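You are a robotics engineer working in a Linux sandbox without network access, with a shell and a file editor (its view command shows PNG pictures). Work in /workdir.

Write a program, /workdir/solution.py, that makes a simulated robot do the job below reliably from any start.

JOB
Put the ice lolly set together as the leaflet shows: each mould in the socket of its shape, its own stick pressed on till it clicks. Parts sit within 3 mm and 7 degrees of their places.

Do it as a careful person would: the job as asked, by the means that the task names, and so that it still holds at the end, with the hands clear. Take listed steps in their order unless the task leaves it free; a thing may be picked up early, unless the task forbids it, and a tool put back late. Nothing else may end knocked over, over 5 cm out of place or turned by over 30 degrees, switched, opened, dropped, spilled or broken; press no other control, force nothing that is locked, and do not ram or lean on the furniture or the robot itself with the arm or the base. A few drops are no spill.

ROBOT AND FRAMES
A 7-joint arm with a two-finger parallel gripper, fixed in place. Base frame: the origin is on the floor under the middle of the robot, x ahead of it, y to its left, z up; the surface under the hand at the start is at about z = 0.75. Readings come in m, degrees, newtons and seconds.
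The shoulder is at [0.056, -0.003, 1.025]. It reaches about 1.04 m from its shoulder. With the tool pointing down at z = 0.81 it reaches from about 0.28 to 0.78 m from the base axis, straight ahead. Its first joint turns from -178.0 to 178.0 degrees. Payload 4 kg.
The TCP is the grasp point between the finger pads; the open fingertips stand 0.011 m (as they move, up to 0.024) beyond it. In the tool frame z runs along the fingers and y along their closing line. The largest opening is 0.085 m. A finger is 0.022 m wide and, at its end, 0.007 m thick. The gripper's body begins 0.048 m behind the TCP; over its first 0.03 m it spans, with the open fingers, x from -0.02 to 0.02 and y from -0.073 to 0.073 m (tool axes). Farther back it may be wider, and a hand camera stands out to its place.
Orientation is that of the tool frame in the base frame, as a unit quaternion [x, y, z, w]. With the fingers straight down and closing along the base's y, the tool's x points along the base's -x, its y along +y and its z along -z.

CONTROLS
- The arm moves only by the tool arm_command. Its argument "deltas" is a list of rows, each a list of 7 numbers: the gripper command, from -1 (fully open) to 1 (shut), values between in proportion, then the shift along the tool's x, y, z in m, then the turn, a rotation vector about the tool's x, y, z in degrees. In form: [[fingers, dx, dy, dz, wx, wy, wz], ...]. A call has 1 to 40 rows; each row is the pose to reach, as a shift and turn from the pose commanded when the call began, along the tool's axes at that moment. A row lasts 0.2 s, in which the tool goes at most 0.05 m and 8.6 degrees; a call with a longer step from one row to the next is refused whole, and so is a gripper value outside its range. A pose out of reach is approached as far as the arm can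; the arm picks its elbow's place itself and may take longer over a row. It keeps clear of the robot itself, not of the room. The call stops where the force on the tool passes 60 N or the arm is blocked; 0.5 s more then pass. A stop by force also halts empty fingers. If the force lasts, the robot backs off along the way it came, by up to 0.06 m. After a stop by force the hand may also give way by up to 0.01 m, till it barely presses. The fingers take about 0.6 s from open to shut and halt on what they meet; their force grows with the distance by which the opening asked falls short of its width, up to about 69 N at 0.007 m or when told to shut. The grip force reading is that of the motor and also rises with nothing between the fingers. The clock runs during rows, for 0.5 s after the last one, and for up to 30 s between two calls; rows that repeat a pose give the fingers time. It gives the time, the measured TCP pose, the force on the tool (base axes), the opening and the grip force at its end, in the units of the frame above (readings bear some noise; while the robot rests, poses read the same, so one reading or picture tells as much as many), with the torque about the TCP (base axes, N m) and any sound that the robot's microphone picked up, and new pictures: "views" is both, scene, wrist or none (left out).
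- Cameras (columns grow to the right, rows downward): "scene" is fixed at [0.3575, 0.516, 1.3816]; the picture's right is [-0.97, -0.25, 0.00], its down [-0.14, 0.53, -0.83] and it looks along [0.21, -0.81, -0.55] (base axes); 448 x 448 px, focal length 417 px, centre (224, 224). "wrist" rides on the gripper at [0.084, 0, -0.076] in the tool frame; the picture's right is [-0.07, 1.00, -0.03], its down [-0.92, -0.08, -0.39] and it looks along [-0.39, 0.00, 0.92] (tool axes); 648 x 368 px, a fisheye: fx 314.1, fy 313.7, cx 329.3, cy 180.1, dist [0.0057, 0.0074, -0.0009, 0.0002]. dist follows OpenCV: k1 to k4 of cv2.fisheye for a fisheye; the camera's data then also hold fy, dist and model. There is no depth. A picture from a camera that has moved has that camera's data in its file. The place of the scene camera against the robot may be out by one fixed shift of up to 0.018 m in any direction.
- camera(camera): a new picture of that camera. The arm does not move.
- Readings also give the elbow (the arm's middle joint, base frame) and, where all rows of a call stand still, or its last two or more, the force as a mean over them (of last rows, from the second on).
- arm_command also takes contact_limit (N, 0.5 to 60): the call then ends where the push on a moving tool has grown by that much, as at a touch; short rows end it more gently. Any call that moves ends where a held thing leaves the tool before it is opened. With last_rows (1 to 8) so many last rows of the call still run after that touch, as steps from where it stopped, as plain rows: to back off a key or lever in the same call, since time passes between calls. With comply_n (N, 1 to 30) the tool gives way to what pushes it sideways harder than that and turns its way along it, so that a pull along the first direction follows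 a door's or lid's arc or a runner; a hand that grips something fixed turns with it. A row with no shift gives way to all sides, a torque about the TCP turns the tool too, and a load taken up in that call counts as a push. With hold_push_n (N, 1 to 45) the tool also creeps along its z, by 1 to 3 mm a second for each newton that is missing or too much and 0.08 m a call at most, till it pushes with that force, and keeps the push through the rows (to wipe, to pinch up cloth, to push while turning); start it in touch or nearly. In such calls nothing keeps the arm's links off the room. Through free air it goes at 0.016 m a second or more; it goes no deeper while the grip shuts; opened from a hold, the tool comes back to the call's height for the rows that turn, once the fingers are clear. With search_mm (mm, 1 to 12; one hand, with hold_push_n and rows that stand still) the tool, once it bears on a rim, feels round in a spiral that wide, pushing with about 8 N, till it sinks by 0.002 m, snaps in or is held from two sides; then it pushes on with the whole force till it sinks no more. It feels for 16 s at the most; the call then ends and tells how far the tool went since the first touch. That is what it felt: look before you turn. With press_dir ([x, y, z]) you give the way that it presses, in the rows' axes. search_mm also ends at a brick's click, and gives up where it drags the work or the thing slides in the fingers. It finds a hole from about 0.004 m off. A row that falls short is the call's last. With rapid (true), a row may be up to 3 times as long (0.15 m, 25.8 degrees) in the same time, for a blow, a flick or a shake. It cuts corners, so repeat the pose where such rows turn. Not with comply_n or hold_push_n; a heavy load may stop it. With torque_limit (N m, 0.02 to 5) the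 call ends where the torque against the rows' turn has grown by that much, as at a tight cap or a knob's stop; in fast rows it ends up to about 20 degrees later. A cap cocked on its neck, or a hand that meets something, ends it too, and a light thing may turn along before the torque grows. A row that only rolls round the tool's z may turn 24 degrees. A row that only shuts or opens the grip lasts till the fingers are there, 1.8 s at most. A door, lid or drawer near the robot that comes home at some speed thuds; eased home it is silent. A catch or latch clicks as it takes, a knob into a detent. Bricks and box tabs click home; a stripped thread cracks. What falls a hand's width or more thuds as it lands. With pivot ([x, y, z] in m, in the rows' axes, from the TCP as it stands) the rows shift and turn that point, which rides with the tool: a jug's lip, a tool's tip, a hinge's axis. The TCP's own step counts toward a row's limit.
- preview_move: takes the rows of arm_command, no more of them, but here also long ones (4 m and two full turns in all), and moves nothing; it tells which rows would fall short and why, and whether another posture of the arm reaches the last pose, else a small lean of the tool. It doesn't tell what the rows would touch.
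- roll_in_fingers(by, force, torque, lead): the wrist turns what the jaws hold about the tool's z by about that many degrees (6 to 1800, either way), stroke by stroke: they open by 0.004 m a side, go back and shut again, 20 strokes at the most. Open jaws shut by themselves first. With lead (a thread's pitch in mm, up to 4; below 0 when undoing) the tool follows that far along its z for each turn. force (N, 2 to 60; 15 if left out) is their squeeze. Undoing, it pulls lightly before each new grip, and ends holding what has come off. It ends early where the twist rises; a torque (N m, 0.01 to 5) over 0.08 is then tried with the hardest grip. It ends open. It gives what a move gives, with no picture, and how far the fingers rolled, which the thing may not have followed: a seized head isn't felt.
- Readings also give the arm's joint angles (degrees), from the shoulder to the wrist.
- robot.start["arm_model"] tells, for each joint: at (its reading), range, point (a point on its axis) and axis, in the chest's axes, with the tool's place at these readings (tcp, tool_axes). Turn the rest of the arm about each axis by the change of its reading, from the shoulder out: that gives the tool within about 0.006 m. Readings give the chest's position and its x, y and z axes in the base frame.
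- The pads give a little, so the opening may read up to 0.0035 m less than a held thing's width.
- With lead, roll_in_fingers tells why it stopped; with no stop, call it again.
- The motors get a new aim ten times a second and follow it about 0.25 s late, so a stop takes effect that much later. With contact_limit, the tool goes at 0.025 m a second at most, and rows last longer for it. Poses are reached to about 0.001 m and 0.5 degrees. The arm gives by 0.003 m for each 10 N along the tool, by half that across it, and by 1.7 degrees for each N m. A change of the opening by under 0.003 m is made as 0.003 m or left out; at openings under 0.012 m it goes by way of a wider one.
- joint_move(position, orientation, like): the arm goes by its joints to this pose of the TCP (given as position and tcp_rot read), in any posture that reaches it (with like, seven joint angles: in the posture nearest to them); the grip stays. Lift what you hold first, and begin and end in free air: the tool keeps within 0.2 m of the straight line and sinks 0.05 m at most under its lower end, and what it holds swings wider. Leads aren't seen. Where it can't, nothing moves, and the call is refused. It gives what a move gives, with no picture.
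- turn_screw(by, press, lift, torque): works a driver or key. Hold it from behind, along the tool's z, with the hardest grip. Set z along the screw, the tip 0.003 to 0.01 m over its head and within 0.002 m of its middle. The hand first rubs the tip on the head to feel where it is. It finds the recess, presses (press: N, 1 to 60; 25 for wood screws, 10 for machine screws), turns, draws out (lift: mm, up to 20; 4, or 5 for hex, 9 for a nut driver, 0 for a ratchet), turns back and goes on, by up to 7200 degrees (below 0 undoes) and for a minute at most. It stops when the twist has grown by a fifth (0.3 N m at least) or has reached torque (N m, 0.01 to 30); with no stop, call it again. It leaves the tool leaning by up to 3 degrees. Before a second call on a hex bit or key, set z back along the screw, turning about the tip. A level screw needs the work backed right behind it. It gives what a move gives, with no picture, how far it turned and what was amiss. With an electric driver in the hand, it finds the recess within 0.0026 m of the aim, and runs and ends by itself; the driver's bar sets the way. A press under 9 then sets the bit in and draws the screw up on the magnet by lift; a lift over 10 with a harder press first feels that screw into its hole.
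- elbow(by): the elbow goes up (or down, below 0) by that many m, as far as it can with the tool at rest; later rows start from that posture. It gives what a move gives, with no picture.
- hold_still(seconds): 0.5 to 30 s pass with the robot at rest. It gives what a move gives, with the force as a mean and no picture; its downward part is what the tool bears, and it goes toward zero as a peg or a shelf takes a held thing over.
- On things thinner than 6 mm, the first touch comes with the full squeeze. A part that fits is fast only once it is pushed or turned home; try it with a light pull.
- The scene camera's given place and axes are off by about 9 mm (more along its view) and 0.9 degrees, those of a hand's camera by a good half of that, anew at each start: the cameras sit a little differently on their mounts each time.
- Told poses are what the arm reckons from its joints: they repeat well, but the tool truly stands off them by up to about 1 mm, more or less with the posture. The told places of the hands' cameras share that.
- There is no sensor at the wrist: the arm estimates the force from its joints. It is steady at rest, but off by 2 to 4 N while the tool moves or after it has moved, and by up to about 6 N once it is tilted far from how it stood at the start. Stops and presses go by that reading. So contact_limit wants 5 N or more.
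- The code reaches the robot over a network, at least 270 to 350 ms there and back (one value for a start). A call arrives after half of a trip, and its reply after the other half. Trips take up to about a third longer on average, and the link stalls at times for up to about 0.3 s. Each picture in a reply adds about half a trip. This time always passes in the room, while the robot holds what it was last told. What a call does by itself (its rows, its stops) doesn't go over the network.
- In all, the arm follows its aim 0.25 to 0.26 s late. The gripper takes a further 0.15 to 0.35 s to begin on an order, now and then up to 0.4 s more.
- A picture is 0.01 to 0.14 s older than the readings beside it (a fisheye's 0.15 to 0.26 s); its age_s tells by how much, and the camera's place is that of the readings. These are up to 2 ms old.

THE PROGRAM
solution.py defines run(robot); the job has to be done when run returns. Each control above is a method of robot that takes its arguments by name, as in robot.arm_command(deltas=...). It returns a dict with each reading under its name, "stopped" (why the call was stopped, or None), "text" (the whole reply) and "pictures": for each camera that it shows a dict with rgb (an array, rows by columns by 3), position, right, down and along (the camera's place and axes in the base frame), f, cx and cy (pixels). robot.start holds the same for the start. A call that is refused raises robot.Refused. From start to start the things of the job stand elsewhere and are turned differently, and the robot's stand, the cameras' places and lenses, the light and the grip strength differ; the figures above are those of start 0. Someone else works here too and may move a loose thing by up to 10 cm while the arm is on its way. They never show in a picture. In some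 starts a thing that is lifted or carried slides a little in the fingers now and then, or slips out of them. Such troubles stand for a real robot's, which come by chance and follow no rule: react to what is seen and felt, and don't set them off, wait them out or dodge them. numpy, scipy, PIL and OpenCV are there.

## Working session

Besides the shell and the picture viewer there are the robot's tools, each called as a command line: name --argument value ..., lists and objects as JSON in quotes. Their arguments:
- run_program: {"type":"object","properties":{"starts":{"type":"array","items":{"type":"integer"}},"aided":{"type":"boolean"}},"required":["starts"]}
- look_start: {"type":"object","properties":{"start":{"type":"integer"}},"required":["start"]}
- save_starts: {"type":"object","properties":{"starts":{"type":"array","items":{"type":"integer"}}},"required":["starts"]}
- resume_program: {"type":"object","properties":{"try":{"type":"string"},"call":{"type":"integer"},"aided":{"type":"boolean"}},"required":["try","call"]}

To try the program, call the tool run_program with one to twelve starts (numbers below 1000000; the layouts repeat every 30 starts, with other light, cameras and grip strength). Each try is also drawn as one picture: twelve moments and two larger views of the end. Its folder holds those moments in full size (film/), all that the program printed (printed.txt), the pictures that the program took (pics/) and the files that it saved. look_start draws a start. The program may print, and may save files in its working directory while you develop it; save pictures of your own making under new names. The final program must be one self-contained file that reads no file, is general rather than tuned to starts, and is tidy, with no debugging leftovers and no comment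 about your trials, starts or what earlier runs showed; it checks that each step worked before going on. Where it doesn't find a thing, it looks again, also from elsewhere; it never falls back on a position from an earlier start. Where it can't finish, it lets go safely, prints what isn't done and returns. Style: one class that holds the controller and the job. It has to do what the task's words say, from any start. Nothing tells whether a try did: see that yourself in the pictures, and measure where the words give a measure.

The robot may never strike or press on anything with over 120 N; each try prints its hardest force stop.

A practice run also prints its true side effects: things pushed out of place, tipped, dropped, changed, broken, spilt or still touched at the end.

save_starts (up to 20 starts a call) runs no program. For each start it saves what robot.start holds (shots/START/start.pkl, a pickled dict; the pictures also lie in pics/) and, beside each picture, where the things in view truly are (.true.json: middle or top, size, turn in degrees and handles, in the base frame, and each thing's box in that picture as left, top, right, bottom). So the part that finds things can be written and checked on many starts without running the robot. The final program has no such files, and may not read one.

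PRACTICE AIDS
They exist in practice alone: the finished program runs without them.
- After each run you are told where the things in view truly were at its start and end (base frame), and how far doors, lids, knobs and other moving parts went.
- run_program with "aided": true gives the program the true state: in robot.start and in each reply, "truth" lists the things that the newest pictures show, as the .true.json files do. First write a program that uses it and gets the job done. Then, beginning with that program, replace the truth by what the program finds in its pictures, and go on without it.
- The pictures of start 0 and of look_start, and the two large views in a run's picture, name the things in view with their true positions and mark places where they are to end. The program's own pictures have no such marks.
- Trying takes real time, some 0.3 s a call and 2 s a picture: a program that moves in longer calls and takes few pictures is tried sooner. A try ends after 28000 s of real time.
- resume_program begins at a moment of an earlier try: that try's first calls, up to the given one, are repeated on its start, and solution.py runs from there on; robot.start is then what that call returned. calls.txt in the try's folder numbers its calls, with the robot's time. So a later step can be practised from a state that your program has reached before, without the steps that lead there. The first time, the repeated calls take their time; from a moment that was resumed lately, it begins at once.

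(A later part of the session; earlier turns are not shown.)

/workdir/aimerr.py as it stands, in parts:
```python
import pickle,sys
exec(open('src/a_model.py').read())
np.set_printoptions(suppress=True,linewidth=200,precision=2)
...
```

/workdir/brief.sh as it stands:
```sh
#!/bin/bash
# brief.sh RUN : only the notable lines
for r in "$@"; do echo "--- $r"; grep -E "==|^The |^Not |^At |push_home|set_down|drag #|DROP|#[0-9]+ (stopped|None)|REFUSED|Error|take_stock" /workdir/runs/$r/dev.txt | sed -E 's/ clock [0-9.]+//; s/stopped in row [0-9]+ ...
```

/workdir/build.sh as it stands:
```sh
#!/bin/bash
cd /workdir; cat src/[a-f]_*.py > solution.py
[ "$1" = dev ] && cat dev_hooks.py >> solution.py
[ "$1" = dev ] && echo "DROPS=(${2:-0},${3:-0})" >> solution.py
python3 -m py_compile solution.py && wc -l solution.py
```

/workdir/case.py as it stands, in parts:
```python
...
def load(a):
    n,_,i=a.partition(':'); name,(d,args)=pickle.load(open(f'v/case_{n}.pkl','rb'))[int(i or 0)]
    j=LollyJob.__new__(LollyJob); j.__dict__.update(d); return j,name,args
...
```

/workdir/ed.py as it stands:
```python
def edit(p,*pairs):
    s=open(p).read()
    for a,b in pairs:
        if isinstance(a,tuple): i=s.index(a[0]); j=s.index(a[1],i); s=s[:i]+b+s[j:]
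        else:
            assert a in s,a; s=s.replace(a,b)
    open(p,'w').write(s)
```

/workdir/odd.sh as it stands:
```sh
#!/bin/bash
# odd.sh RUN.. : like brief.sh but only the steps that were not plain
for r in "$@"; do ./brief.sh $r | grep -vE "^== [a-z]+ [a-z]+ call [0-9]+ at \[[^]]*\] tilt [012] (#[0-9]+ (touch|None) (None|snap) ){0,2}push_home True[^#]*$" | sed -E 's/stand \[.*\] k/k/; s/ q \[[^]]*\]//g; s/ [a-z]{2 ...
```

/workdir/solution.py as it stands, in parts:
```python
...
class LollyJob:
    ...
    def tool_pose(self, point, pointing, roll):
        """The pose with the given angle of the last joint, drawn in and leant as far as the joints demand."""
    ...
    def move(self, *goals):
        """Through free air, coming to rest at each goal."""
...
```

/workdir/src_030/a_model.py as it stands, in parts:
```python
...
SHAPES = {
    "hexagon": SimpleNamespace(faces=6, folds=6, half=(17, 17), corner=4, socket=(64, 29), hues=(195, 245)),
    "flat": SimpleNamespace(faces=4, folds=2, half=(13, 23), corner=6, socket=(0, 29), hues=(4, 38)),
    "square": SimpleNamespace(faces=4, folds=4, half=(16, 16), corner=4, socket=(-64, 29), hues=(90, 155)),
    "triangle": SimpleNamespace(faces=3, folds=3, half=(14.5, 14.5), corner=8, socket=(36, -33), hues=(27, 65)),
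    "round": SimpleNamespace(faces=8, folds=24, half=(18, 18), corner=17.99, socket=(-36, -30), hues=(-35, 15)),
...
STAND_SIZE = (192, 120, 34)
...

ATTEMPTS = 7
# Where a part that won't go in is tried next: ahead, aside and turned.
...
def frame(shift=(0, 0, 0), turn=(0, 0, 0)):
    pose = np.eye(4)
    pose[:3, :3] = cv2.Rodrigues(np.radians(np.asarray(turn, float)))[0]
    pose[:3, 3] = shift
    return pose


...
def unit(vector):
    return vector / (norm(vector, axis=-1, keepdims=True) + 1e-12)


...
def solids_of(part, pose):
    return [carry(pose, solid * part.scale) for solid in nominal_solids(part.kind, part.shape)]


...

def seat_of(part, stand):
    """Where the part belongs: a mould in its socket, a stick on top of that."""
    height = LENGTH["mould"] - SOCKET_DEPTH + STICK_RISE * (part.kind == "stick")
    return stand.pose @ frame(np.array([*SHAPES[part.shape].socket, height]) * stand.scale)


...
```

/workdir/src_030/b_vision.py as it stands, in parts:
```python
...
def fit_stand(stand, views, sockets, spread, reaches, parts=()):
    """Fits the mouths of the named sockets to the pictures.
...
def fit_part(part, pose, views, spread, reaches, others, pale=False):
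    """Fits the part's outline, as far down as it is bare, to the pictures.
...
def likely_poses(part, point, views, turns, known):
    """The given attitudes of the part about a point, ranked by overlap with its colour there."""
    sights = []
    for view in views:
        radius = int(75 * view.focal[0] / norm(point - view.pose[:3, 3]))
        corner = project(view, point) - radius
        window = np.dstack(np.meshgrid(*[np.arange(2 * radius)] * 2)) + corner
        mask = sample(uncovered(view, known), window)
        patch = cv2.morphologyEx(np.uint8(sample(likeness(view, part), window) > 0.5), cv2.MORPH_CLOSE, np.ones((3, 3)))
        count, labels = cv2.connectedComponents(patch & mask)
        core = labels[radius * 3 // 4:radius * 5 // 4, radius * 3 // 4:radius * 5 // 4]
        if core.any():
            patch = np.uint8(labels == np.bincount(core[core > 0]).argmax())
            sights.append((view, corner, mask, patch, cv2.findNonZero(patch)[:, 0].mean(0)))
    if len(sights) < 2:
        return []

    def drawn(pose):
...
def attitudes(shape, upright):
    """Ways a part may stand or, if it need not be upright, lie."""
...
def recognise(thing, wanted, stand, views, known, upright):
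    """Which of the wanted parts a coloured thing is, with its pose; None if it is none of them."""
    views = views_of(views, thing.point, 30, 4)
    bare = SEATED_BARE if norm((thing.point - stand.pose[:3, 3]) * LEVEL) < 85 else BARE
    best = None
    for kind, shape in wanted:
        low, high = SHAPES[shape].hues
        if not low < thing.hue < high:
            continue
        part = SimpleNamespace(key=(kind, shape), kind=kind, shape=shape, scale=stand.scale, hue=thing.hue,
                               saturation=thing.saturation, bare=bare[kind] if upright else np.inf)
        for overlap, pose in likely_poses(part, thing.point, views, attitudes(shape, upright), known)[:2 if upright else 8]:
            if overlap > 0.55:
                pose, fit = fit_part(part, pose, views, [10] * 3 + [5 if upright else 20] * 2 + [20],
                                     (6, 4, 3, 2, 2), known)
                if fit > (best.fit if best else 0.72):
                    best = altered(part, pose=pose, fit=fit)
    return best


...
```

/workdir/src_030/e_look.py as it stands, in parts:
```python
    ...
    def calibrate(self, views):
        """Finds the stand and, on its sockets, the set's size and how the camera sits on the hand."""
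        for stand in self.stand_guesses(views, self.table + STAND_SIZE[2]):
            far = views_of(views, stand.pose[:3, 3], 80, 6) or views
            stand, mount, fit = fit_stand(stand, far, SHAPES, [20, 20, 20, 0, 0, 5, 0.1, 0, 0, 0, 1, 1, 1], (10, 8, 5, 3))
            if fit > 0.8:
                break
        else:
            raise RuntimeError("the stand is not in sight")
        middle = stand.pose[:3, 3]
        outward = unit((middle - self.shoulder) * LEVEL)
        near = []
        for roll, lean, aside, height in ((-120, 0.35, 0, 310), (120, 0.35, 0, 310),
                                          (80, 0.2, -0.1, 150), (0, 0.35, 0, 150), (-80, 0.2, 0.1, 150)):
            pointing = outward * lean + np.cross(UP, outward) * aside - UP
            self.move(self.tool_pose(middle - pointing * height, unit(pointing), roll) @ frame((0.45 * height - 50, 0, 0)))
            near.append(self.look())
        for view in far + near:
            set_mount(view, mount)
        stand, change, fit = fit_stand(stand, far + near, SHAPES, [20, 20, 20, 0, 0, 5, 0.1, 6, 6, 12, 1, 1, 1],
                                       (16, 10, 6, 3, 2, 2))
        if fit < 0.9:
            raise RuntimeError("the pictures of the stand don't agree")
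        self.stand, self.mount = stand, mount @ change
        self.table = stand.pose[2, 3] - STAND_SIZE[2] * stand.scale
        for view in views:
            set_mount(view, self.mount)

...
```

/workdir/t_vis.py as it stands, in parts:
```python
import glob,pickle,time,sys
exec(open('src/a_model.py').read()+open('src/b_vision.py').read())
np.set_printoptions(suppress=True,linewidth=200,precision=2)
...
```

```bash
cd /workdir && grep -v measure_stand runs/031_start17/dev.txt | cut -c1-200 | head -70
```

```text
   take_stock #30 stand [666.5 -73.8 785.2] [  0.    0.  -89.5] k 1.020 parts 10 fs:1.00/1 rm:1.00/0 ts:0.99/0 rs:0.99/5 ss:0.99/0 hs:1.00/0 tm:0.92/91
== mould triangle call 30 clock 382.8 at [ 566.1 -198.8  753.4] tilt 91
   choose_grip tilt -90 cost 8/54 q [-27.  53.   0.  79.  14.  52.  30.] t0.8
   measure #33 mould [0.77, -0.82, -0.83, 0.8, -0.82, -0.84] d [-1.3  0.1  3.4] [ 3.3 -1.5 -1.1] err [-0.3 -1.2 -3.6] tilt 92.1/87
   #35 stopped in row 26: touch None [1.5, 0.8, 0.2] 0.0
   drag #38 way [-96.2  55. ] q [-25.  36. -10.  96.   8.  49.  -9.]
   choose_grip tilt -90 cost 10/10 q [-27.  47.   0.  92.  20.  46.  35.] t0.4
   choose_grip tilt -90 cost 10/10 q [-27.  47.   0.  92.  20.  46.  35.] t0.4
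   measure #40 mould [0.0, -0.0, -0.0, 0.0, -0.0, -0.0] d [0. 0. 0.] [ 0. -0. -0.] err [-94.1  53.7  -3.6] tilt 92.1/87
  !! pick #40 it is no longer where it was
  !! place #40 it is no longer where it was
At the triangle mould: it is no longer where it was.
   take_stock #73 stand [666.4 -74.  785.2] [  0.    0.  -89.5] k 1.020 parts 10 ss:0.99/1 rs:0.99/5 rm:1.00/1 ts:1.00/0 fs:1.00/0 hs:1.00/0 tm:0.87/86
== mould triangle call 73 clock 511.6 at [ 565.1 -195.9  767.6] tilt 86
   choose_grip tilt -70 cost 12/72 q [-17.  43.   0. 104.  25.  17. -10.] t0.9
   measure #76 mould [0.67, -0.69, -0.69, 0.97] d [-2.1  3.9 -0.5] [-3.1  9.3  4.2] err [-1.9  9.1 -5. ] tilt 76.6/87
   drag #81 way [-111.9    9.1] q [-36.  48.  -5.  80. -20.  60.   6.]
   choose_grip tilt -80 cost 15/17 q [-14.  43.   0. 103.  25.  37.  -7.] t1.2
   choose_grip tilt -80 cost 15/17 q [-14.  43.   0. 103.  25.  37.  -7.] t1.2
   measure #84 mould [0.91] d [-1.5  7.  -1.3] [  7.8  -8.3 -12.7] err [ 0.5  0.9 -0.9] tilt 83.7/87
   choose_grip tilt -100 cost 18/18 q [-19.  51.   0.  82.   8.  63.   0.] t1.1
   measure #86 mould [0.98] d [-0.4 -0.6 -1. ] [ 4.3 -5.6  0.8] err [0.5 1.1 1.4] tilt 88.2/87
   measure #88 mould [0.97] d [-0.2  0.1 -0.1] [ 0.1  0.  -0.1] err [0.3 1.1 1.3] tilt 88.2/87
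   pick w 30.7/34.5 F 18.1 q [-22.  48.  -0.  87.   3.  57.   8.]
   #92 stopped in row 3: the held thing left the tool None [-2.0, -1.5, 2.0] 0.0247
  !! place #92 it is not between the fingers
At the triangle mould: it is not between the fingers.
   take_stock #124 stand [665.9 -74.4 785.2] [  0.    0.  -89.4] k 1.020 parts 10 fs:1.00/1 hs:1.00/0 ts:0.98/0 ss:0.98/1 rs:1.00/4 rm:1.00/0 tm:0.96/87
== mould triangle call 124 clock 669.9 at [ 451.5 -180.   764.6] tilt 87
   choose_grip tilt -110 cost 18/20 q [-21.  56.   0.  72.   4.  74.   6.] t1.3
   choose_grip tilt -110 cost 18/20 q [-21.  56.   0.  72.   4.  74.   6.] t1.3
   measure #126 mould [0.93] d [-1.2 -0.  -0. ] [ 0.1 -1.1  0.1] err [-0.6  1.2  1.2] tilt 88.2/87
   measure #128 mould [0.93] d [0.3 0.  0.5] [ 0.1 -0.1 -0.1] err [-0.3  1.2  1.8] tilt 88.3/87
   pick w 34.1/34.5 F 42.0 q [-22.  55.  -1.  74.   4.  72.   6.]
   measure #135 mould* [0.99] d [-0.6 -0.6  1.6] [-1.2  2.7  0.2] err [-1.8  0.1  0.7] tilt 84.2/84
   let_go [0.89, 0.49]
   set_down #146 spots 47 q [-44.  60.  -3.  49.  22.  78.  65.]
   choose_grip tilt -50 cost 14/18 q [-74.  66.   0.  56.  38.  72. 121.] t0.6
   choose_grip tilt -50 cost 14/18 q [-74.  66.   0.  56.  38.  72. 121.] t0.6
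   measure #149 mould [1.0] d [ 1.2  1.1 -0.5] [-0.6  1.9 -0.1] err [-0.1  1.4  0.3] tilt 85.2/87
   measure #151 mould [1.0] d [-0.2 -0.2  0.6] [-0.2  0.4  0. ] err [-0.3  1.3  0.6] tilt 84.8/87
   pick w 36.9/36.7 F 48.3 q [-83.  69. -27.  55. -10.  66. 106.]
   measure #158 mould* [0.97] d [0.6 1.8 1. ] [-1.4  0.4 -0.5] err [ 0.3 -0.5  1.2] tilt 1.6/3
   measure #160 mould* [1.0] d [-0.3 -0.6 -0.1] [ 0.2 -0.3  0. ] err [ 0.2 -0.8  0.7] tilt 0.4/1
   #165 stopped in row 29: touch None [-2.2, -1.1, 0.4] 0.0369
   push_home True off [-0.4  0.2  0.9] F [-2.2, -1.1, 0.4] q [-42.  56. -10.  81. -49.  63. -52.]
   let_go [0.97, 0.49]
   place ok
   take_stock #204 stand [666.4 -73.9 785.2] [  0.    0.  -89.5] k 1.020 parts 10 rm:1.00/1 rs:1.00/5 ss:0.99/0 fs:1.00/1 hs:1.00/0 ts:0.99/1
Not in place: the round mould, the hexagon stick, the flat stick, the square stick, the triangle stick, the round stick.
```

```bash
cd /workdir && cat > e1.py <<'EOF'
from ed import edit
edit('src/b_vision.py',
(("        for overlap, pose in likely_poses(part, thing.point","                if fit > (best.fit"),
'''        likely = likely_poses(part, thing.point, views, attitudes(shape, upright), known)
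        for overlap, pose in likely[:2 if upright else 10]:
            if overlap > 0.55:
                pose, fit = fit_part(part, pose, views, [10] * 3 + [5 if upright else 20] * 2 + [20],
                                     (6, 4, 3, 2, 2), known)
                sunk = table_under(stand) - np.vstack(solids_of(part, pose))[:, 2].min()
                fit -= max(sunk - 4, 0) / 100
'''))
edit('src/a_model.py',("ATTEMPTS = 7","ATTEMPTS = 10"),
("def seat_of(part, stand):",'''def table_under(stand):
    return stand.pose[2, 3] - STAND_SIZE[2] * stand.scale


def seat_of(part, stand):'''))
edit('src/e_look.py',("self.table = stand.pose[2, 3] - STAND_SIZE[2] * stand.scale","self.table = table_under(stand)"),
("            stand, mount, fit = fit_stand(stand, far, SHAPES, [20, 20, 20, 0, 0, 5, 0.1, 0, 0, 0, 1, 1, 1], (10, 8, 5, 3))\n",
 "            stand, mount, fit = fit_stand(stand, far, SHAPES, [20, 20, 20, 0, 0, 5, 0.1, 0, 0, 0, 1, 1, 1],\n                                          (10, 8, 5, 3))\n"),
("            self.move(self.tool_pose(middle - pointing * height, unit(pointing), roll) @ frame((0.45 * height - 50, 0, 0)))\n",
 "            above = self.tool_pose(middle - pointing * height, unit(pointing), roll)\n            self.move(above @ frame((0.45 * height - 50, 0, 0)))\n"))
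EOF
python3 e1.py && ./build.sh && awk 'length > 120 {print FILENAME": "FNR": "length}' solution.py; cat > lint.py <<'EOF'
import ast,re,collections
s=open('solution.py').read(); t=ast.parse(s)
words=collections.Counter(re.findall(r'[A-Za-z_]\w*',re.sub(r'""".*?"""|#[^\n]*','',s,flags=re.S)))
for n in ast.walk(t):
    if isinstance(n,ast.FunctionDef):
        if words[n.name]<2: print('unused def',n.name)
        st={m.id for m in ast.walk(n) if isinstance(m,ast.Name) and isinstance(m.ctx,ast.Store)}|{a.arg for a in n.args.args}
        ld={m.id for m in ast.walk(n) if isinstance(m,ast.Name) and isinstance(m.ctx,ast.Load)}
        if st-ld-{'_','self'}: print(n.name,'unused',st-ld-{'_','self'})
    if isinstance(n,ast.alias) and words[n.asname or n.name]<2: print('unused import',n.name)
    if isinstance(n,ast.Attribute) and isinstance(n.ctx,ast.Store) and words[n.attr]<2: print('attr',n.attr)
for n in t.body:
    if isinstance(n,ast.Assign) and words[n.targets[0].id]<2: print('const',n.targets[0].id)
import builtins
allst={m.id for m in ast.walk(t) if isinstance(m,ast.Name) and isinstance(m.ctx,ast.Store)}|{m.arg for m in ast.walk(t) if isinstance(m,ast.arg)}|{m.name for m in ast.walk(t) if isinstance(m,(ast.FunctionDef,ast.ClassDef))}|{m.asname or m.name for m in ast.walk(t) if isinstance(m,ast.alias)}|set(dir(builtins))
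print('undefined',{m.id for m in ast.walk(t) if isinstance(m,ast.Name)}-allst)
EOF
python3 lint.py; ./build.sh dev 3 0
```

```text
1438 solution.py
likely_poses unused {'count'}
unused def run
unused def __init__
undefined {'trouble'}
1514 solution.py
```

run_program --starts '[2,5,9,13,14,16,19,21,26,29]' --aided true

```text
start 2: the program ran to its end; ended at 975 s after 431 calls; force stops 0; side effects: none; picture: runs/032_start2/film.png
truly, at the start (base frame, m): lolly stand middle [0.559, -0.303, 0.763], turned -3.0 degrees; round lolly mould middle [0.549, -0.607, 0.813], turned -137.0 degrees; square lolly mould middle [0.363, -0.52, 0.813], turned 20.0 degrees; flat lolly mould middle [0.559, -0.5, 0.813], turned -17.0 degrees; hexagon lolly mould middle [0.442, -0.601, 0.813], turned -14.0 degrees; triangle lolly mould middle [0.457, -0.495, 0.813], turned 143.0 degrees; round lolly stick middle [0.679, -0.062, 0.824], turned 11.0 degrees; square lolly stick middle [0.712, 0.059, 0.824], turned -92.0 degrees; flat lolly stick middle [0.592, -0.044, 0.824], turned 114.0 degrees; hexagon lolly stick middle [0.506, 0.004, 0.824], turned 89.0 degrees; triangle lolly stick middle [0.601, 0.065, 0.824], turned 54.0 degrees; stick board middle [0.626, 0.035, 0.784], turned 74.0 degrees; washing-up liquid middle [0.313, -0.271, 0.841], turned 57.0 degrees
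truly, at the end (base frame, m): lolly stand middle [0.56, -0.303, 0.763], turned -2.0 degrees; round lolly mould middle [0.521, -0.334, 0.796], turned -154.0 degrees; square lolly mould middle [0.493, -0.27, 0.796], turned -92.0 degrees; flat lolly mould middle [0.561, -0.272, 0.796], turned -2.0 degrees; hexagon lolly mould middle [0.629, -0.275, 0.796], turned -5.0 degrees; triangle lolly mould middle [0.595, -0.34, 0.796], turned 118.0 degrees; round lolly stick middle [0.679, -0.062, 0.824], turned 11.0 degrees; square lolly stick middle [0.712, 0.059, 0.824], turned -92.0 degrees; flat lolly stick middle [0.592, -0.044, 0.824], turned 114.0 degrees; hexagon lolly stick middle [0.506, 0.004, 0.824], turned 89.0 degrees; triangle lolly stick middle [0.601, 0.065, 0.824], turned 54.0 degrees; mould board middle [0.473, -0.579, 0.762], turned 93.0 degrees
truly, parts that move: kitchen scale tare button slides from 0 (shut) to 2 (open) mm: -0 at the start, -0 to -0 on the way, -0 at the end
At the hexagon mould: it is not between the fingers.
At the flat mould: it is not between the fingers.
At the square mould: it is not between the fingers.
Not in place: the hexagon stick, the flat stick, the square stick, the triangle stick, the round stick.

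start 5: the program ran to its end; ended at 879 s after 411 calls; force stops 0; side effects: none; picture: runs/032_start5/film.png
truly, at the start (base frame, m): lolly stand middle [0.608, -0.04, 0.76], turned 88.0 degrees; round lolly mould middle [0.623, -0.328, 0.804], turned -61.0 degrees; square lolly mould middle [0.681, -0.41, 0.804], turned 114.0 degrees; flat lolly mould middle [0.529, -0.386, 0.804], turned 141.0 degrees; hexagon lolly mould middle [0.529, -0.309, 0.804], turned -110.0 degrees; triangle lolly mould middle [0.595, -0.419, 0.804], turned -46.0 degrees; round lolly stick middle [0.637, 0.254, 0.813], turned 56.0 degrees; square lolly stick middle [0.508, 0.329, 0.814], turned -111.0 degrees; flat lolly stick middle [0.614, 0.345, 0.813], turned -15.0 degrees; hexagon lolly stick middle [0.684, 0.332, 0.814], turned -71.0 degrees; triangle lolly stick middle [0.544, 0.229, 0.813], turned 37.0 degrees; kitchen roll middle [0.309, -0.287, 0.859], turned 161.0 degrees
truly, at the end (base frame, m): lolly stand middle [0.608, -0.04, 0.76], turned 88.0 degrees; round lolly mould middle [0.636, -0.076, 0.789], turned 25.0 degrees; square lolly mould middle [0.579, -0.101, 0.789], turned -92.0 degrees; flat lolly mould middle [0.58, -0.04, 0.789], turned -92.0 degrees; hexagon lolly mould middle [0.583, 0.021, 0.789], turned -32.0 degrees; triangle lolly mould middle [0.641, -0.006, 0.789], turned -32.0 degrees; round lolly stick middle [0.637, 0.254, 0.813], turned 56.0 degrees; square lolly stick middle [0.508, 0.329, 0.814], turned -111.0 degrees; flat lolly stick middle [0.614, 0.345, 0.813], turned -15.0 degrees; hexagon lolly stick middle [0.684, 0.332, 0.814], turned -71.0 degrees; triangle lolly stick middle [0.544, 0.229, 0.813],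 turned 37.0 degrees; kitchen roll middle [0.309, -0.287, 0.859], turned 161.0 degrees; porridge oats box middle [0.653, -0.623, 0.856], turned -74.0 degrees
truly, parts that move: kitchen scale tare button slides from 0 (shut) to 2 (open) mm: -0 at the start, -0 to -0 on the way, -0 at the end
At the flat mould: it is not between the fingers.
At the square mould: it is not between the fingers.
At the round mould: it is not between the fingers.
Not in place: the hexagon stick, the flat stick, the square stick, the triangle stick, the round stick.

start 9: the program ran to its end; ended at 1186 s after 543 calls; force stops 0; side effects: none; picture: runs/032_start9/film.png
truly, at the start (base frame, m): lolly stand middle [0.639, 0.099, 0.76], turned 10.0 degrees; round lolly mould middle [0.646, -0.252, 0.806], turned 71.0 degrees; square lolly mould middle [0.545, -0.222, 0.806], turned -28.0 degrees; flat lolly mould middle [0.701, -0.14, 0.806], turned 11.0 degrees; hexagon lolly mould middle [0.735, -0.208, 0.806], turned -29.0 degrees; triangle lolly mould middle [0.609, -0.159, 0.806], turned 172.0 degrees; round lolly stick middle [0.634, 0.427, 0.816], turned 82.0 degrees; square lolly stick middle [0.636, 0.327, 0.816], turned 57.0 degrees; flat lolly stick middle [0.555, 0.312, 0.811], turned -130.0 degrees; hexagon lolly stick middle [0.456, 0.36, 0.816], turned 97.0 degrees; triangle lolly stick middle [0.55, 0.428, 0.816], turned 62.0 degrees; spray bottle middle [0.39, -0.03, 0.878], turned 22.0 degrees; stick board middle [0.562, 0.406, 0.779], turned 82.0 degrees
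truly, at the end (base frame, m): lolly stand middle [0.639, 0.099, 0.76], turned 10.0 degrees; round lolly mould middle [0.609, 0.063, 0.79], turned -90.0 degrees; square lolly mould middle [0.572, 0.116, 0.79], turned 10.0 degrees; flat lolly mould middle [0.633, 0.127, 0.79], turned -169.0 degrees; hexagon lolly mould middle [0.695, 0.139, 0.79], turned 10.0 degrees; triangle lolly mould middle [0.679, 0.072, 0.79], turned 131.0 degrees; round lolly stick middle [0.634, 0.427, 0.816], turned 82.0 degrees; square lolly stick middle [0.636, 0.327, 0.816], turned 57.0 degrees; flat lolly stick middle [0.555, 0.312, 0.811], turned -130.0 degrees; hexagon lolly stick middle [0.456, 0.36, 0.816], turned 97.0 degrees; triangle lolly stick middle [0.55, 0.428, 0.816], turned 62.0 degrees; porridge oats box middle [0.672, -0.509, 0.849], turned -57.0 degrees; washing-up liquid middle [0.451, -0.541, 0.838], turned 172.0 degrees
At the hexagon mould: it is not between the fingers.
At the hexagon mould: it is no longer where it was.
At the flat mould: it is not between the fingers.
At the round mould: it is not between the fingers.
Not in place: the hexagon stick, the flat stick, the square stick, the triangle stick, the round stick.

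start 13: the program ran to its end; ended at 931 s after 430 calls; force stops 0; side effects: none; picture: runs/032_start13/film.png
truly, at the start (base frame, m): lolly stand middle [0.617, -0.158, 0.76], turned 115.0 degrees; round lolly mould middle [0.636, 0.175, 0.804], turned 15.0 degrees; square lolly mould middle [0.731, 0.02, 0.804], turned 179.0 degrees; flat lolly mould middle [0.576, 0.1, 0.804], turned 130.0 degrees; hexagon lolly mould middle [0.713, 0.119, 0.804], turned 85.0 degrees; triangle lolly mould middle [0.65, 0.047, 0.804], turned -70.0 degrees; round lolly stick middle [0.471, -0.515, 0.814], turned -95.0 degrees; square lolly stick middle [0.452, -0.42, 0.814], turned 88.0 degrees; flat lolly stick middle [0.556, -0.418, 0.814], turned -55.0 degrees; hexagon lolly stick middle [0.639, -0.444, 0.814], turned -80.0 degrees; triangle lolly stick middle [0.558, -0.503, 0.813], turned 169.0 degrees; mould board middle [0.679, 0.117, 0.759], turned -120.0 degrees; kitchen scale tare button middle [0.48, 0.334, 0.763], slid to -0.0 (shut 0.0, open 0.002)
truly, at the end (base frame, m): lolly stand middle [0.614, -0.159, 0.76], turned 114.0 degrees; round lolly mould middle [0.654, -0.179, 0.789], turned -13.0 degrees; square lolly mould middle [0.614, -0.225, 0.789], turned 23.0 degrees; flat lolly mould middle [0.59, -0.17, 0.789], turned 113.0 degrees; hexagon lolly mould middle [0.565, -0.115, 0.789], turned -5.0 degrees; triangle lolly mould middle [0.628, -0.116, 0.789], turned 115.0 degrees; round lolly stick middle [0.471, -0.515, 0.814], turned -95.0 degrees; square lolly stick middle [0.452, -0.42, 0.814], turned 88.0 degrees; flat lolly stick middle [0.556, -0.418, 0.814], turned -55.0 degrees; hexagon lolly stick middle [0.639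, -0.444, 0.814], turned -80.0 degrees; triangle lolly stick middle [0.558, -0.503, 0.813], turned 169.0 degrees; porridge oats box middle [0.46, -0.786, 0.858], turned -105.0 degrees
truly, parts that move: kitchen scale tare button slides from 0 (shut) to 2 (open) mm: -0 at the start, -0 to -0 on the way, -0 at the end
At the square mould: it is not between the fingers.
At the triangle mould: it is not between the fingers.
At the triangle mould: it is not in sight.
At the round mould: it is not between the fingers.
Not in place: the hexagon stick, the flat stick, the square stick, the triangle stick, the round stick.

start 14: the program ran to its end; ended at 1291 s after 562 calls; force stops 0; side effects: none; picture: runs/032_start14/film.png
truly, at the start (base frame, m): lolly stand middle [0.626, -0.191, 0.77], turned 150.0 degrees; round lolly mould middle [0.504, -0.49, 0.819], turned -114.0 degrees; square lolly mould middle [0.563, -0.585, 0.819], turned -82.0 degrees; flat lolly mould middle [0.37, -0.563, 0.819], turned 150.0 degrees; hexagon lolly mould middle [0.403, -0.462, 0.819], turned -28.0 degrees; triangle lolly mould middle [0.467, -0.589, 0.819], turned -50.0 degrees; round lolly stick middle [0.589, 0.096, 0.83], turned -112.0 degrees; square lolly stick middle [0.614, 0.199, 0.83], turned -137.0 degrees; flat lolly stick middle [0.71, 0.171, 0.83], turned -72.0 degrees; hexagon lolly stick middle [0.787, 0.101, 0.829], turned 2.0 degrees; triangle lolly stick middle [0.69, 0.066, 0.83], turned -132.0 degrees; mould board middle [0.47, -0.506, 0.768], turned -100.0 degrees
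truly, at the end (base frame, m): lolly stand middle [0.626, -0.191, 0.77], turned 150.0 degrees; round lolly mould middle [0.674, -0.184, 0.802], turned 79.0 degrees; square lolly mould middle [0.669, -0.251, 0.802], turned -29.0 degrees; flat lolly mould middle [0.611, -0.218, 0.802], turned 151.0 degrees; hexagon lolly mould middle [0.553, -0.184, 0.802], turned 90.0 degrees; triangle lolly mould middle [0.61, -0.141, 0.802], turned 32.0 degrees; round lolly stick middle [0.589, 0.096, 0.83], turned -112.0 degrees; square lolly stick middle [0.614, 0.199, 0.83], turned -137.0 degrees; flat lolly stick middle [0.71, 0.171, 0.83], turned -72.0 degrees; hexagon lolly stick middle [0.787, 0.101, 0.829], turned 2.0 degrees; triangle lolly stick middle [0.69, 0.066, 0.83], turned -132.0 degrees; mould board middle [0.47, -0.506, 0.768], turned -100.0 degrees
truly, parts that move: kitchen scale tare button slides from 0 (shut) to 2 (open) mm: -0 at the start, -0 to -0 on the way, -0 at the end
At the flat mould: it is not between the fingers.
At the flat mould: it is not between the fingers.
At the flat mould: it is not between the fingers.
At the triangle mould: it is not between the fingers.
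At the round mould: it is not between the fingers.
Not in place: the hexagon stick, the flat stick, the square stick, the triangle stick, the round stick.

start 16: the program ran to its end; ended at 844 s after 388 calls; force stops 0; side effects: none; picture: runs/032_start16/film.png
truly, at the start (base frame, m): lolly stand middle [0.586, 0.11, 0.771], turned -82.0 degrees; round lolly mould middle [0.62, 0.489, 0.821], turned 92.0 degrees; square lolly mould middle [0.706, 0.415, 0.821], turned 128.0 degrees; flat lolly mould middle [0.512, 0.375, 0.821], turned 161.0 degrees; hexagon lolly mould middle [0.512, 0.484, 0.821], turned 51.0 degrees; triangle lolly mould middle [0.615, 0.381, 0.821], turned -30.0 degrees; round lolly stick middle [0.597, -0.21, 0.832], turned -77.0 degrees; square lolly stick middle [0.558, -0.109, 0.832], turned -102.0 degrees; flat lolly stick middle [0.655, -0.077, 0.832], turned -37.0 degrees; hexagon lolly stick middle [0.754, -0.077, 0.832], turned -62.0 degrees; triangle lolly stick middle [0.713, -0.173, 0.832], turned 162.0 degrees; kitchen scale tare button middle [0.294, 0.605, 0.772], slid to -0.0 (shut 0.0, open 0.002); mould board middle [0.591, 0.463, 0.769], turned -82.0 degrees
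truly, at the end (base frame, m): lolly stand middle [0.587, 0.11, 0.771], turned -82.0 degrees; round lolly mould middle [0.55, 0.144, 0.804], turned -79.0 degrees; square lolly mould middle [0.608, 0.182, 0.804], turned 98.0 degrees; flat lolly mould middle [0.618, 0.114, 0.804], turned 98.0 degrees; hexagon lolly mould middle [0.628, 0.047, 0.804], turned -82.0 degrees; triangle lolly mould middle [0.558, 0.067, 0.804], turned -81.0 degrees; round lolly stick middle [0.597, -0.21, 0.832], turned -77.0 degrees; square lolly stick middle [0.558, -0.109, 0.832], turned -102.0 degrees; flat lolly stick middle [0.655, -0.077, 0.832], turned -37.0 degrees; hexagon lolly stick middle [0.754, -0.077, 0.832], turned -62.0 degrees; triangle lolly stick middle [0.713, -0.173, 0.832], turned 162.0 degrees; washing-up liquid middle [0.511, -0.491, 0.848], turned 24.0 degrees
truly, parts that move: kitchen scale tare button slides from 0 (shut) to 2 (open) mm: -0 at the start, -0 to -0 on the way, -0 at the end
At the hexagon mould: it is not between the fingers.
At the triangle mould: it is not between the fingers.
At the round mould: it is not between the fingers.
Not in place: the hexagon stick, the flat stick, the square stick, the triangle stick, the round stick.

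start 19: the program ran to its end; ended at 1323 s after 557 calls; force stops 0; side effects: none; picture: runs/032_start19/film.png
truly, at the start (base frame, m): lolly stand middle [0.636, -0.089, 0.763], turned -36.0 degrees; round lolly mould middle [0.64, 0.213, 0.809], turned -125.0 degrees; square lolly mould middle [0.703, 0.129, 0.809], turned -63.0 degrees; flat lolly mould middle [0.52, 0.134, 0.809], turned 155.0 degrees; hexagon lolly mould middle [0.542, 0.231, 0.809], turned -120.0 degrees; triangle lolly mould middle [0.613, 0.118, 0.809], turned -45.0 degrees; round lolly stick middle [0.528, -0.408, 0.819], turned -88.0 degrees; square lolly stick middle [0.509, -0.31, 0.819], turned -113.0 degrees; flat lolly stick middle [0.603, -0.297, 0.819], turned -48.0 degrees; hexagon lolly stick middle [0.692, -0.313, 0.819], turned -73.0 degrees; triangle lolly stick middle [0.637, -0.371, 0.814], turned -87.0 degrees; stick board middle [0.596, -0.376, 0.782], turned -88.0 degrees
truly, at the end (base frame, m): lolly stand middle [0.636, -0.089, 0.763], turned -36.0 degrees; round lolly mould middle [0.59, -0.093, 0.793], turned -151.0 degrees; square lolly mould middle [0.602, -0.029, 0.793], turned -127.0 degrees; flat lolly mould middle [0.653, -0.066, 0.793], turned 144.0 degrees; hexagon lolly mould middle [0.703, -0.103, 0.793], turned 83.0 degrees; triangle lolly mould middle [0.646, -0.135, 0.793], turned -36.0 degrees; round lolly stick middle [0.528, -0.408, 0.819], turned -88.0 degrees; square lolly stick middle [0.509, -0.31, 0.819], turned -113.0 degrees; flat lolly stick middle [0.603, -0.297, 0.819], turned -48.0 degrees; hexagon lolly stick middle [0.692, -0.313, 0.819], turned -73.0 degrees; triangle lolly stick middle [0.637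, -0.371, 0.814], turned -87.0 degrees; stick board middle [0.596, -0.376, 0.782], turned -88.0 degrees
truly, parts that move: kitchen scale tare button slides from 0 (shut) to 2 (open) mm: -0 at the start, -0 to -0 on the way, -0 at the end
At the hexagon mould: it is not between the fingers.
At the hexagon mould: it is no longer where it was.
At the flat mould: it is not between the fingers.
At the flat mould: it is not between the fingers.
At the triangle mould: it is not between the fingers.
Not in place: the hexagon stick, the flat stick, the square stick, the triangle stick, the round stick.

start 21: the program ran to its end; ended at 1141 s after 472 calls; force stops 0; side effects: none; picture: runs/032_start21/film.png
truly, at the start (base frame, m): lolly stand middle [0.665, -0.043, 0.775], turned 66.0 degrees; round lolly mould middle [0.66, -0.371, 0.822], turned 60.0 degrees; square lolly mould middle [0.586, -0.294, 0.822], turned -57.0 degrees; flat lolly mould middle [0.771, -0.275, 0.822], turned -17.0 degrees; hexagon lolly mould middle [0.761, -0.376, 0.822], turned 149.0 degrees; triangle lolly mould middle [0.675, -0.27, 0.822], turned 143.0 degrees; round lolly stick middle [0.573, 0.342, 0.832], turned 134.0 degrees; square lolly stick middle [0.655, 0.281, 0.832], turned 109.0 degrees; flat lolly stick middle [0.593, 0.207, 0.832], turned 174.0 degrees; hexagon lolly stick middle [0.515, 0.157, 0.832], turned 149.0 degrees; triangle lolly stick middle [0.508, 0.264, 0.832], turned 114.0 degrees; clear hopper middle [0.386, -0.184, 0.805], turned -152.0 degrees; washing-up liquid middle [0.401, -0.35, 0.853], turned 42.0 degrees; clear hopper middle [0.427, -0.044, 0.805], turned 143.0 degrees; mould board middle [0.689, -0.349, 0.774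], turned 93.0 degrees
truly, at the end (base frame, m): lolly stand middle [0.665, -0.043, 0.775], turned 66.0 degrees; round lolly mould middle [0.678, -0.089, 0.806], turned 128.0 degrees; square lolly mould middle [0.612, -0.09, 0.806], turned 155.0 degrees; flat lolly mould middle [0.639, -0.031, 0.806], turned 65.0 degrees; hexagon lolly mould middle [0.666, 0.027, 0.806], turned 125.0 degrees; triangle lolly mould middle [0.709, -0.023, 0.806], turned 65.0 degrees; round lolly stick middle [0.573, 0.342, 0.832], turned 134.0 degrees; square lolly stick middle [0.655, 0.281, 0.832], turned 109.0 degrees; flat lolly stick middle [0.593, 0.207, 0.832], turned 174.0 degrees; hexagon lolly stick middle [0.515, 0.157, 0.832], turned 149.0 degrees; triangle lolly stick middle [0.508, 0.264, 0.832], turned 114.0 degrees; washing-up liquid middle [0.401, -0.35, 0.853], turned 42.0 degrees
truly, parts that move: kitchen scale tare button slides from 0 (shut) to 2 (open) mm: -0 at the start, -0 to -0 on the way, -0 at the end
At the flat mould: it is not between the fingers.
At the square mould: it is not between the fingers.
At the triangle mould: it is not between the fingers.
Not in place: the hexagon stick, the flat stick, the square stick, the triangle stick, the round stick.

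start 26: the program ran to its end; ended at 849 s after 385 calls; force stops 0; side effects: none; picture: runs/032_start26/film.png
truly, at the start (base frame, m): lolly stand middle [0.65, -0.19, 0.768], turned -177.0 degrees; round lolly mould middle [0.588, 0.116, 0.812], turned -154.0 degrees; square lolly mould middle [0.711, -0.021, 0.812], turned 107.0 degrees; flat lolly mould middle [0.541, 0.031, 0.812], turned 140.0 degrees; hexagon lolly mould middle [0.674, 0.074, 0.812], turned -13.0 degrees; triangle lolly mould middle [0.624, -0.008, 0.812], turned -60.0 degrees; round lolly stick middle [0.503, -0.484, 0.822], turned -99.0 degrees; square lolly stick middle [0.491, -0.393, 0.822], turned -4.0 degrees; flat lolly stick middle [0.596, -0.392, 0.822], turned -59.0 degrees; hexagon lolly stick middle [0.678, -0.425, 0.822], turned -84.0 degrees; triangle lolly stick middle [0.599, -0.49, 0.822], turned -119.0 degrees; stick board middle [0.574, -0.466, 0.786], turned -99.0 degrees
truly, at the end (base frame, m): lolly stand middle [0.65, -0.19, 0.768], turned -177.0 degrees; round lolly mould middle [0.682, -0.16, 0.797], turned 165.0 degrees; square lolly mould middle [0.713, -0.213, 0.797], turned -86.0 degrees; flat lolly mould middle [0.652, -0.218, 0.797], turned -175.0 degrees; hexagon lolly mould middle [0.591, -0.222, 0.797], turned -117.0 degrees; triangle lolly mould middle [0.615, -0.16, 0.797], turned -56.0 degrees; round lolly stick middle [0.503, -0.484, 0.822], turned -99.0 degrees; square lolly stick middle [0.491, -0.393, 0.822], turned -4.0 degrees; flat lolly stick middle [0.596, -0.392, 0.822], turned -59.0 degrees; hexagon lolly stick middle [0.678, -0.425, 0.822], turned -84.0 degrees; triangle lolly stick middle [0.599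, -0.49, 0.822], turned -119.0 degrees; stick board middle [0.574, -0.466, 0.786], turned -99.0 degrees
truly, parts that move: kitchen scale tare button slides from 0 (shut) to 2 (open) mm: -0 at the start, -0 to -0 on the way, -0 at the end
At the hexagon mould: it is not between the fingers.
At the flat mould: it is not between the fingers.
At the square mould: it is not between the fingers.
Not in place: the hexagon stick, the flat stick, the square stick, the triangle stick, the round stick.

start 29: the program ran to its end; ended at 1606 s after 669 calls; force stops 0; side effects: none; picture: runs/032_start29/film.png
truly, at the start (base frame, m): lolly stand middle [0.626, 0.192, 0.767], turned -123.0 degrees; round lolly mould middle [0.578, 0.563, 0.817], turned 160.0 degrees; square lolly mould middle [0.661, 0.484, 0.817], turned -158.0 degrees; flat lolly mould middle [0.463, 0.455, 0.817], turned 165.0 degrees; hexagon lolly mould middle [0.47, 0.564, 0.817], turned 147.0 degrees; triangle lolly mould middle [0.567, 0.455, 0.817], turned -35.0 degrees; round lolly stick middle [0.669, -0.139, 0.828], turned -72.0 degrees; square lolly stick middle [0.62, -0.042, 0.828], turned -97.0 degrees; flat lolly stick middle [0.714, 0.0, 0.828], turned -32.0 degrees; hexagon lolly stick middle [0.796, 0.012, 0.827], turned -163.0 degrees; triangle lolly stick middle [0.768, -0.095, 0.828], turned -92.0 degrees; washing-up liquid middle [0.394, -0.014, 0.844], turned 13.0 degrees
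truly, at the end (base frame, m): lolly stand middle [0.619, 0.178, 0.767], turned -129.0 degrees; round lolly mould middle [0.619, 0.229, 0.8], turned 179.0 degrees; square lolly mould middle [0.686, 0.212, 0.8], turned 142.0 degrees; flat lolly mould middle [0.643, 0.158, 0.8], turned 53.0 degrees; hexagon lolly mould middle [0.6, 0.105, 0.8], turned 170.0 degrees; triangle lolly mould middle [0.567, 0.172, 0.8], turned -9.0 degrees; round lolly stick middle [0.669, -0.139, 0.828], turned -72.0 degrees; square lolly stick middle [0.62, -0.042, 0.828], turned -97.0 degrees; flat lolly stick middle [0.714, 0.0, 0.828], turned -32.0 degrees; hexagon lolly stick middle [0.796, 0.012, 0.827], turned -163.0 degrees; triangle lolly stick middle [0.768, -0.095, 0.828], turned -92.0 degrees; porridge oats box middle [0.708, -0.375, 0.863], turned -101.0 degrees
truly, parts that move: kitchen scale tare button slides from 0 (shut) to 2 (open) mm: -0 at the start, -0 to -0 on the way, -0 at the end
At the hexagon mould: it is not between the fingers.
At the hexagon mould: it is not between the fingers.
At the flat mould: it is not between the fingers.
At the square mould: it is not between the fingers.
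At the square mould: it has not been got by its top.
At the square mould: it has not been got by its top.
At the square mould: it is no longer where it was.
At the square mould: it is no longer where it was.
Not in place: the hexagon stick, the flat stick, the square stick, the triangle stick, the round stick.
```

```bash
cd /workdir; grep -h take_stock runs/032_start19/dev.txt runs/032_start9/dev.txt | cut -c1-220; ./odd.sh 032_start29 | cut -c1-300 | tail -16; python3 - <<'EOF'
import pickle,numpy as np
for r,p in (('032_start19',(637,-371)),('032_start9',(555,312))):
    s,L=pickle.load(open(f'/workdir/runs/{r}/log.pkl','rb'))
    d=sorted((np.linalg.norm(np.array(o['pictures']['wrist']['position'])*1000-[*p,820]),i+1) for i,(n,k,o) in enumerate(L[:45]) if not isinstance(o,str) and o['pictures'])
    print(r,d[:4])
EOF
```

```text
   take_stock #42 stand [634.8 -88.5 778.6] [  0.    0.  -35.9] k 0.983 parts 10 sm:1.00/0 rm:1.00/0 fs:1.00/2 ts:0.98/1 hs:0.99/1 tm:1.00/0 fm:1.00/0 hm:0.99/0 ss:0.99/2 rs:1.00/1
   take_stock #85 stand [634.9 -88.6 778.6] [  0.    0.  -35.8] k 0.983 parts 10 fm:1.00/1 tm:1.00/0 rm:1.00/0 sm:0.99/0 ss:1.00/2 hs:1.00/0 fs:1.00/1 rs:0.98/2 ts:0.98/1 hm:0.90/86
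   take_stock #129 stand [634.9 -88.4 778.6] [  0.    0.  -35.9] k 0.983 parts 10 ss:1.00/1 fs:0.99/2 rs:1.00/1 ts:0.99/0 hs:0.98/1 rm:1.00/0 tm:1.00/2 fm:1.00/1 sm:0.98/0 hm:0.97/87
   take_stock #210 stand [634.6 -88.7 778.6] [  0.   0. -36.] k 0.983 parts 10 sm:1.00/1 rs:1.00/0 rm:1.00/1 fs:0.99/1 ss:1.00/1 hs:1.00/1 tm:1.00/1 ts:0.98/1 fm:1.00/1
   take_stock #253 stand [634.8 -88.7 778.6] [  0.    0.  -35.9] k 0.983 parts 10 tm:1.00/1 rm:1.00/0 sm:1.00/0 hs:0.99/1 ss:1.00/1 fs:1.00/1 ts:0.99/1 rs:0.98/1 fm:1.00/65
   take_stock #299 stand [634.8 -88.6 778.6] [  0.   0. -36.] k 0.983 parts 10 ss:1.00/1 rs:1.00/1 fs:0.99/1 ts:0.98/1 tm:0.97/0 sm:1.00/0 hs:1.00/1 rm:1.00/0 fm:0.96/88
   take_stock #428 stand [634.9 -88.8 778.6] [  0.    0.  -36.2] k 0.983 parts 10 rm:0.99/0 fs:1.00/1 rs:0.98/1 ts:0.98/1 hs:0.99/1 ss:0.99/1 tm:1.00/94
   take_stock #554 stand [635.1 -88.9 778.6] [  0.    0.  -35.9] k 0.983 parts 10 ss:1.00/1 hs:1.00/0 fs:0.98/1 rs:0.98/1 ts:0.99/1
   take_stock #44 stand [638.3  98.5 775.3] [-0.   0.  10.3] k 0.990 parts 10 fm:1.00/0 rm:1.00/1 sm:1.00/0 tm:1.00/0 fs:0.99/1 hm:1.00/0 rs:0.99/1 ss:0.99/1 ts:0.96/2 hs:1.00/0
   take_stock #89 stand [638.4  98.7 775.3] [ 0.   0.  10.3] k 0.990 parts 10 hs:1.00/1 sm:1.00/1 fs:0.99/1 fm:1.00/0 tm:1.00/1 ss:0.99/0 rm:1.00/0 ts:0.98/3 rs:0.99/0 hm:1.00/96
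   take_stock #149 stand [638.2  98.6 775.3] [ 0.   0.  10.3] k 0.990 parts 10 sm:0.98/0 rm:1.00/1 tm:1.00/2 fm:1.00/0 hs:0.97/0 fs:0.99/0 rs:0.99/1 ss:0.98/1 ts:0.97/3 hm:0.94/86
   take_stock #245 stand [638.2  98.4 775.3] [ 0.   0.  10.4] k 0.990 parts 10 rm:1.00/1 tm:1.00/0 fs:0.97/1 ss:1.00/1 sm:1.00/1 ts:0.96/2 rs:0.98/1 hs:0.99/1 fm:0.99/96
   take_stock #313 stand [638.5  98.4 775.3] [ 0.   0.  10.4] k 0.990 parts 10 fm:0.99/64 hs:1.00/0 sm:1.00/0 tm:1.00/0 rs:0.98/0 rm:1.00/0 fs:0.95/0 ss:0.97/0 ts:0.98/3
   take_stock #426 stand [638.5  98.8 775.3] [ 0.   0.  10.4] k 0.990 parts 10 ss:0.99/1 fs:0.99/0 hs:0.98/0 rs:0.99/1 ts:0.97/3 rm:0.91/87
   take_stock #508 stand [638.5  98.8 775.3] [ 0.   0.  10.5] k 0.990 parts 10 ss:0.99/1 fs:0.99/1 rs:0.99/1 ts:0.97/3 hs:0.99/1
   take_stock #539 stand [638.7  98.3 775.3] [ 0.   0.  10.5] k 0.990 parts 10 hs:1.00/2 fs:0.98/1 ss:0.99/0 rs:0.99/0 ts:0.98/3
 take_stock #316 k 1.074 parts 10 hs:0.99/5 sm:0.97/85
== mould square call 316 at [750.2 289. 766.3] tilt 85 #321 touch None drag #324 way [-28.7 -7.7] #328 touch None drag #331 way [0.1 0.1] #335 touch None drag #338 way [ 1.9 -0.3] q [ 14. 58
At the square mould: it has not been got by its top.
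 take_stock #379 k 1.074 parts 10 hs:0.98/5 sm:0.93/84
== mould square call 379 at [756.3 291.7 767.1] tilt 84 #384 touch None drag #387 way [-25.4 -15.5] #391 touch None drag #394 way [-5.4 2.5] #398 touch None drag #401 way [2.9 1.3] q [27. 55. 2. 57. -
At the square mould: it has not been got by its top.
 take_stock #440 k 1.074 parts 10 hs:1.00/4 sm:0.93/84
== mould square call 440 at [760.7 289.2 768. ] tilt 84 #445 touch None drag #448 way [-53.4 0.1]
At the square mould: it is no longer where it was.
 take_stock #486 k 1.074 parts 10 hs:0.97/5 sm:0.97/85
== mould square call 486 at [762.4 294.6 767.5] tilt 85 #491 touch None drag #494 way [ 1.3 -149.8]
At the square mould: it is no longer where it was.
 take_stock #531 k 1.074 parts 10 hs:0.98/5 sm:0.93/88
== mould square call 531 at [783.6 205.7 763.9] tilt 88 set_down #555 spots 76 #574 touch None push_home True off [ 1. -0.4 1.7]
 take_stock #665 k 1.074 parts 10 hs:1.00/4
Not in place: the hexagon stick, the flat stick, the square stick, the triangle stick, the round stick.
032_start19 [(np.float64(240.8030523062363), 42), (np.float64(340.8449647567058), 40), (np.float64(415.80002405002324), 32), (np.float64(442.0300216048679), 38)]
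032_start9 [(np.float64(202.35288483241354), 40), (np.float64(319.3231905139367), 42), (np.float64(361.6980785130051), 38), (np.float64(387.3912105352934), 44)]
```

```bash
cd /workdir && sed -i 's/        count, labels = cv2.connectedComponents(patch & mask)/        labels = cv2.connectedComponents(patch \& mask)[1]/' src/b_vision.py && ./build.sh && python3 lint.py && grep -nE "truth|open\(|pickle|DEV|print\(" solution.py; grep -n "#" solution.py | grep -v -- "-----" | cut -c1-170; rm -rf src_033; cp -r src src_033
```

```text
1438 solution.py
unused def run
unused def __init__
undefined {'trouble'}
1429:                print(f"At the {key[1]} {key[0]}: {trouble}." if key else f"At the last look: {trouble}.")
1434:        print("Not in place: " + ", ".join(missing) + "." if missing else "The set is put together.")
19:# The set at its nominal size; its real size is measured on the stand.
20:# half: from the axis to a mould's faces at the rim; corner: the radius between them.
28:# The leaflet's steps: the row of three moulds, the row of two, then their sticks likewise.
31:MIDDLE = {"mould": 40, "stick": 34}  # depth of the middle of a part's bulk under its top
32:BARE = {"mould": 70, "stick": 46}  # how much of a part shows above its holder
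33:SEATED_BARE = {"mould": 53, "stick": 42}  # and how much above its seat
34:ENTRY = {"mould": 31, "stick": 22}  # the last of its way, on which it may touch
39:STICK_RISE = 44  # from a mould's rim to the top of its seated stick
41:HOLDER_HEIGHT = {"mould": 30, "stick": 73}  # the rings and tubes on the boards, above the table
43:TALLEST = 136  # from the table to the top of a seated stick
46:# Where a part that won't go in is tried next: ahead, aside and turned.
49:PAD_MIDDLE = 12  # from the TCP to where the pads take hold
50:GRIP_DEPTH = {"mould": 9, "stick": 12}  # from a part's top to where it is held
52:SQUEEZE = {"mould": 7, "stick": 10}  # how far the fingers are told to close beyond its width
53:PRESSES = {"mould": (7,), "stick": (12, 25, 45)}  # in newtons, tried in turn till a part is home
54:GIVE = 0.3  # how far the arm yields to a newton along the tool
704:        if not smooth:  # the pads bear on the faces' ends, not on the rounding between them
711:            lean = max(tilt / 15, -tilt / 24)  # dearer where the camera would see the part end on
761:        self.aim = self.tool()  # the commanded pose, from which rows count
763:        self.mount = np.eye(4)  # the hand camera's true pose in its told one
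770:        self.sightings = []  # for each survey, the points on tall things
773:        self.tried = []  # the tool's poses at grips that are not to be repeated lightly
774:        self.dragged = []  # where the fingertips were set to slide the part in work
775:        self.pushed = set()  # the parts that went home since they were last taken
839:            # A stop resets the commanded pose; in free air it is drawn gently to the measured one.
956:        if part is self.held and part.firm:  # it is only expected to slide up or down
958:        elif part is not self.held and part.kind == "mould" and tilt_of(pose) < 4:  # it stands on its flat bottom
1308:        ahead = unit(self.aim[:3, 0] * LEVEL)  # along the camera's view, where it judges least well
```

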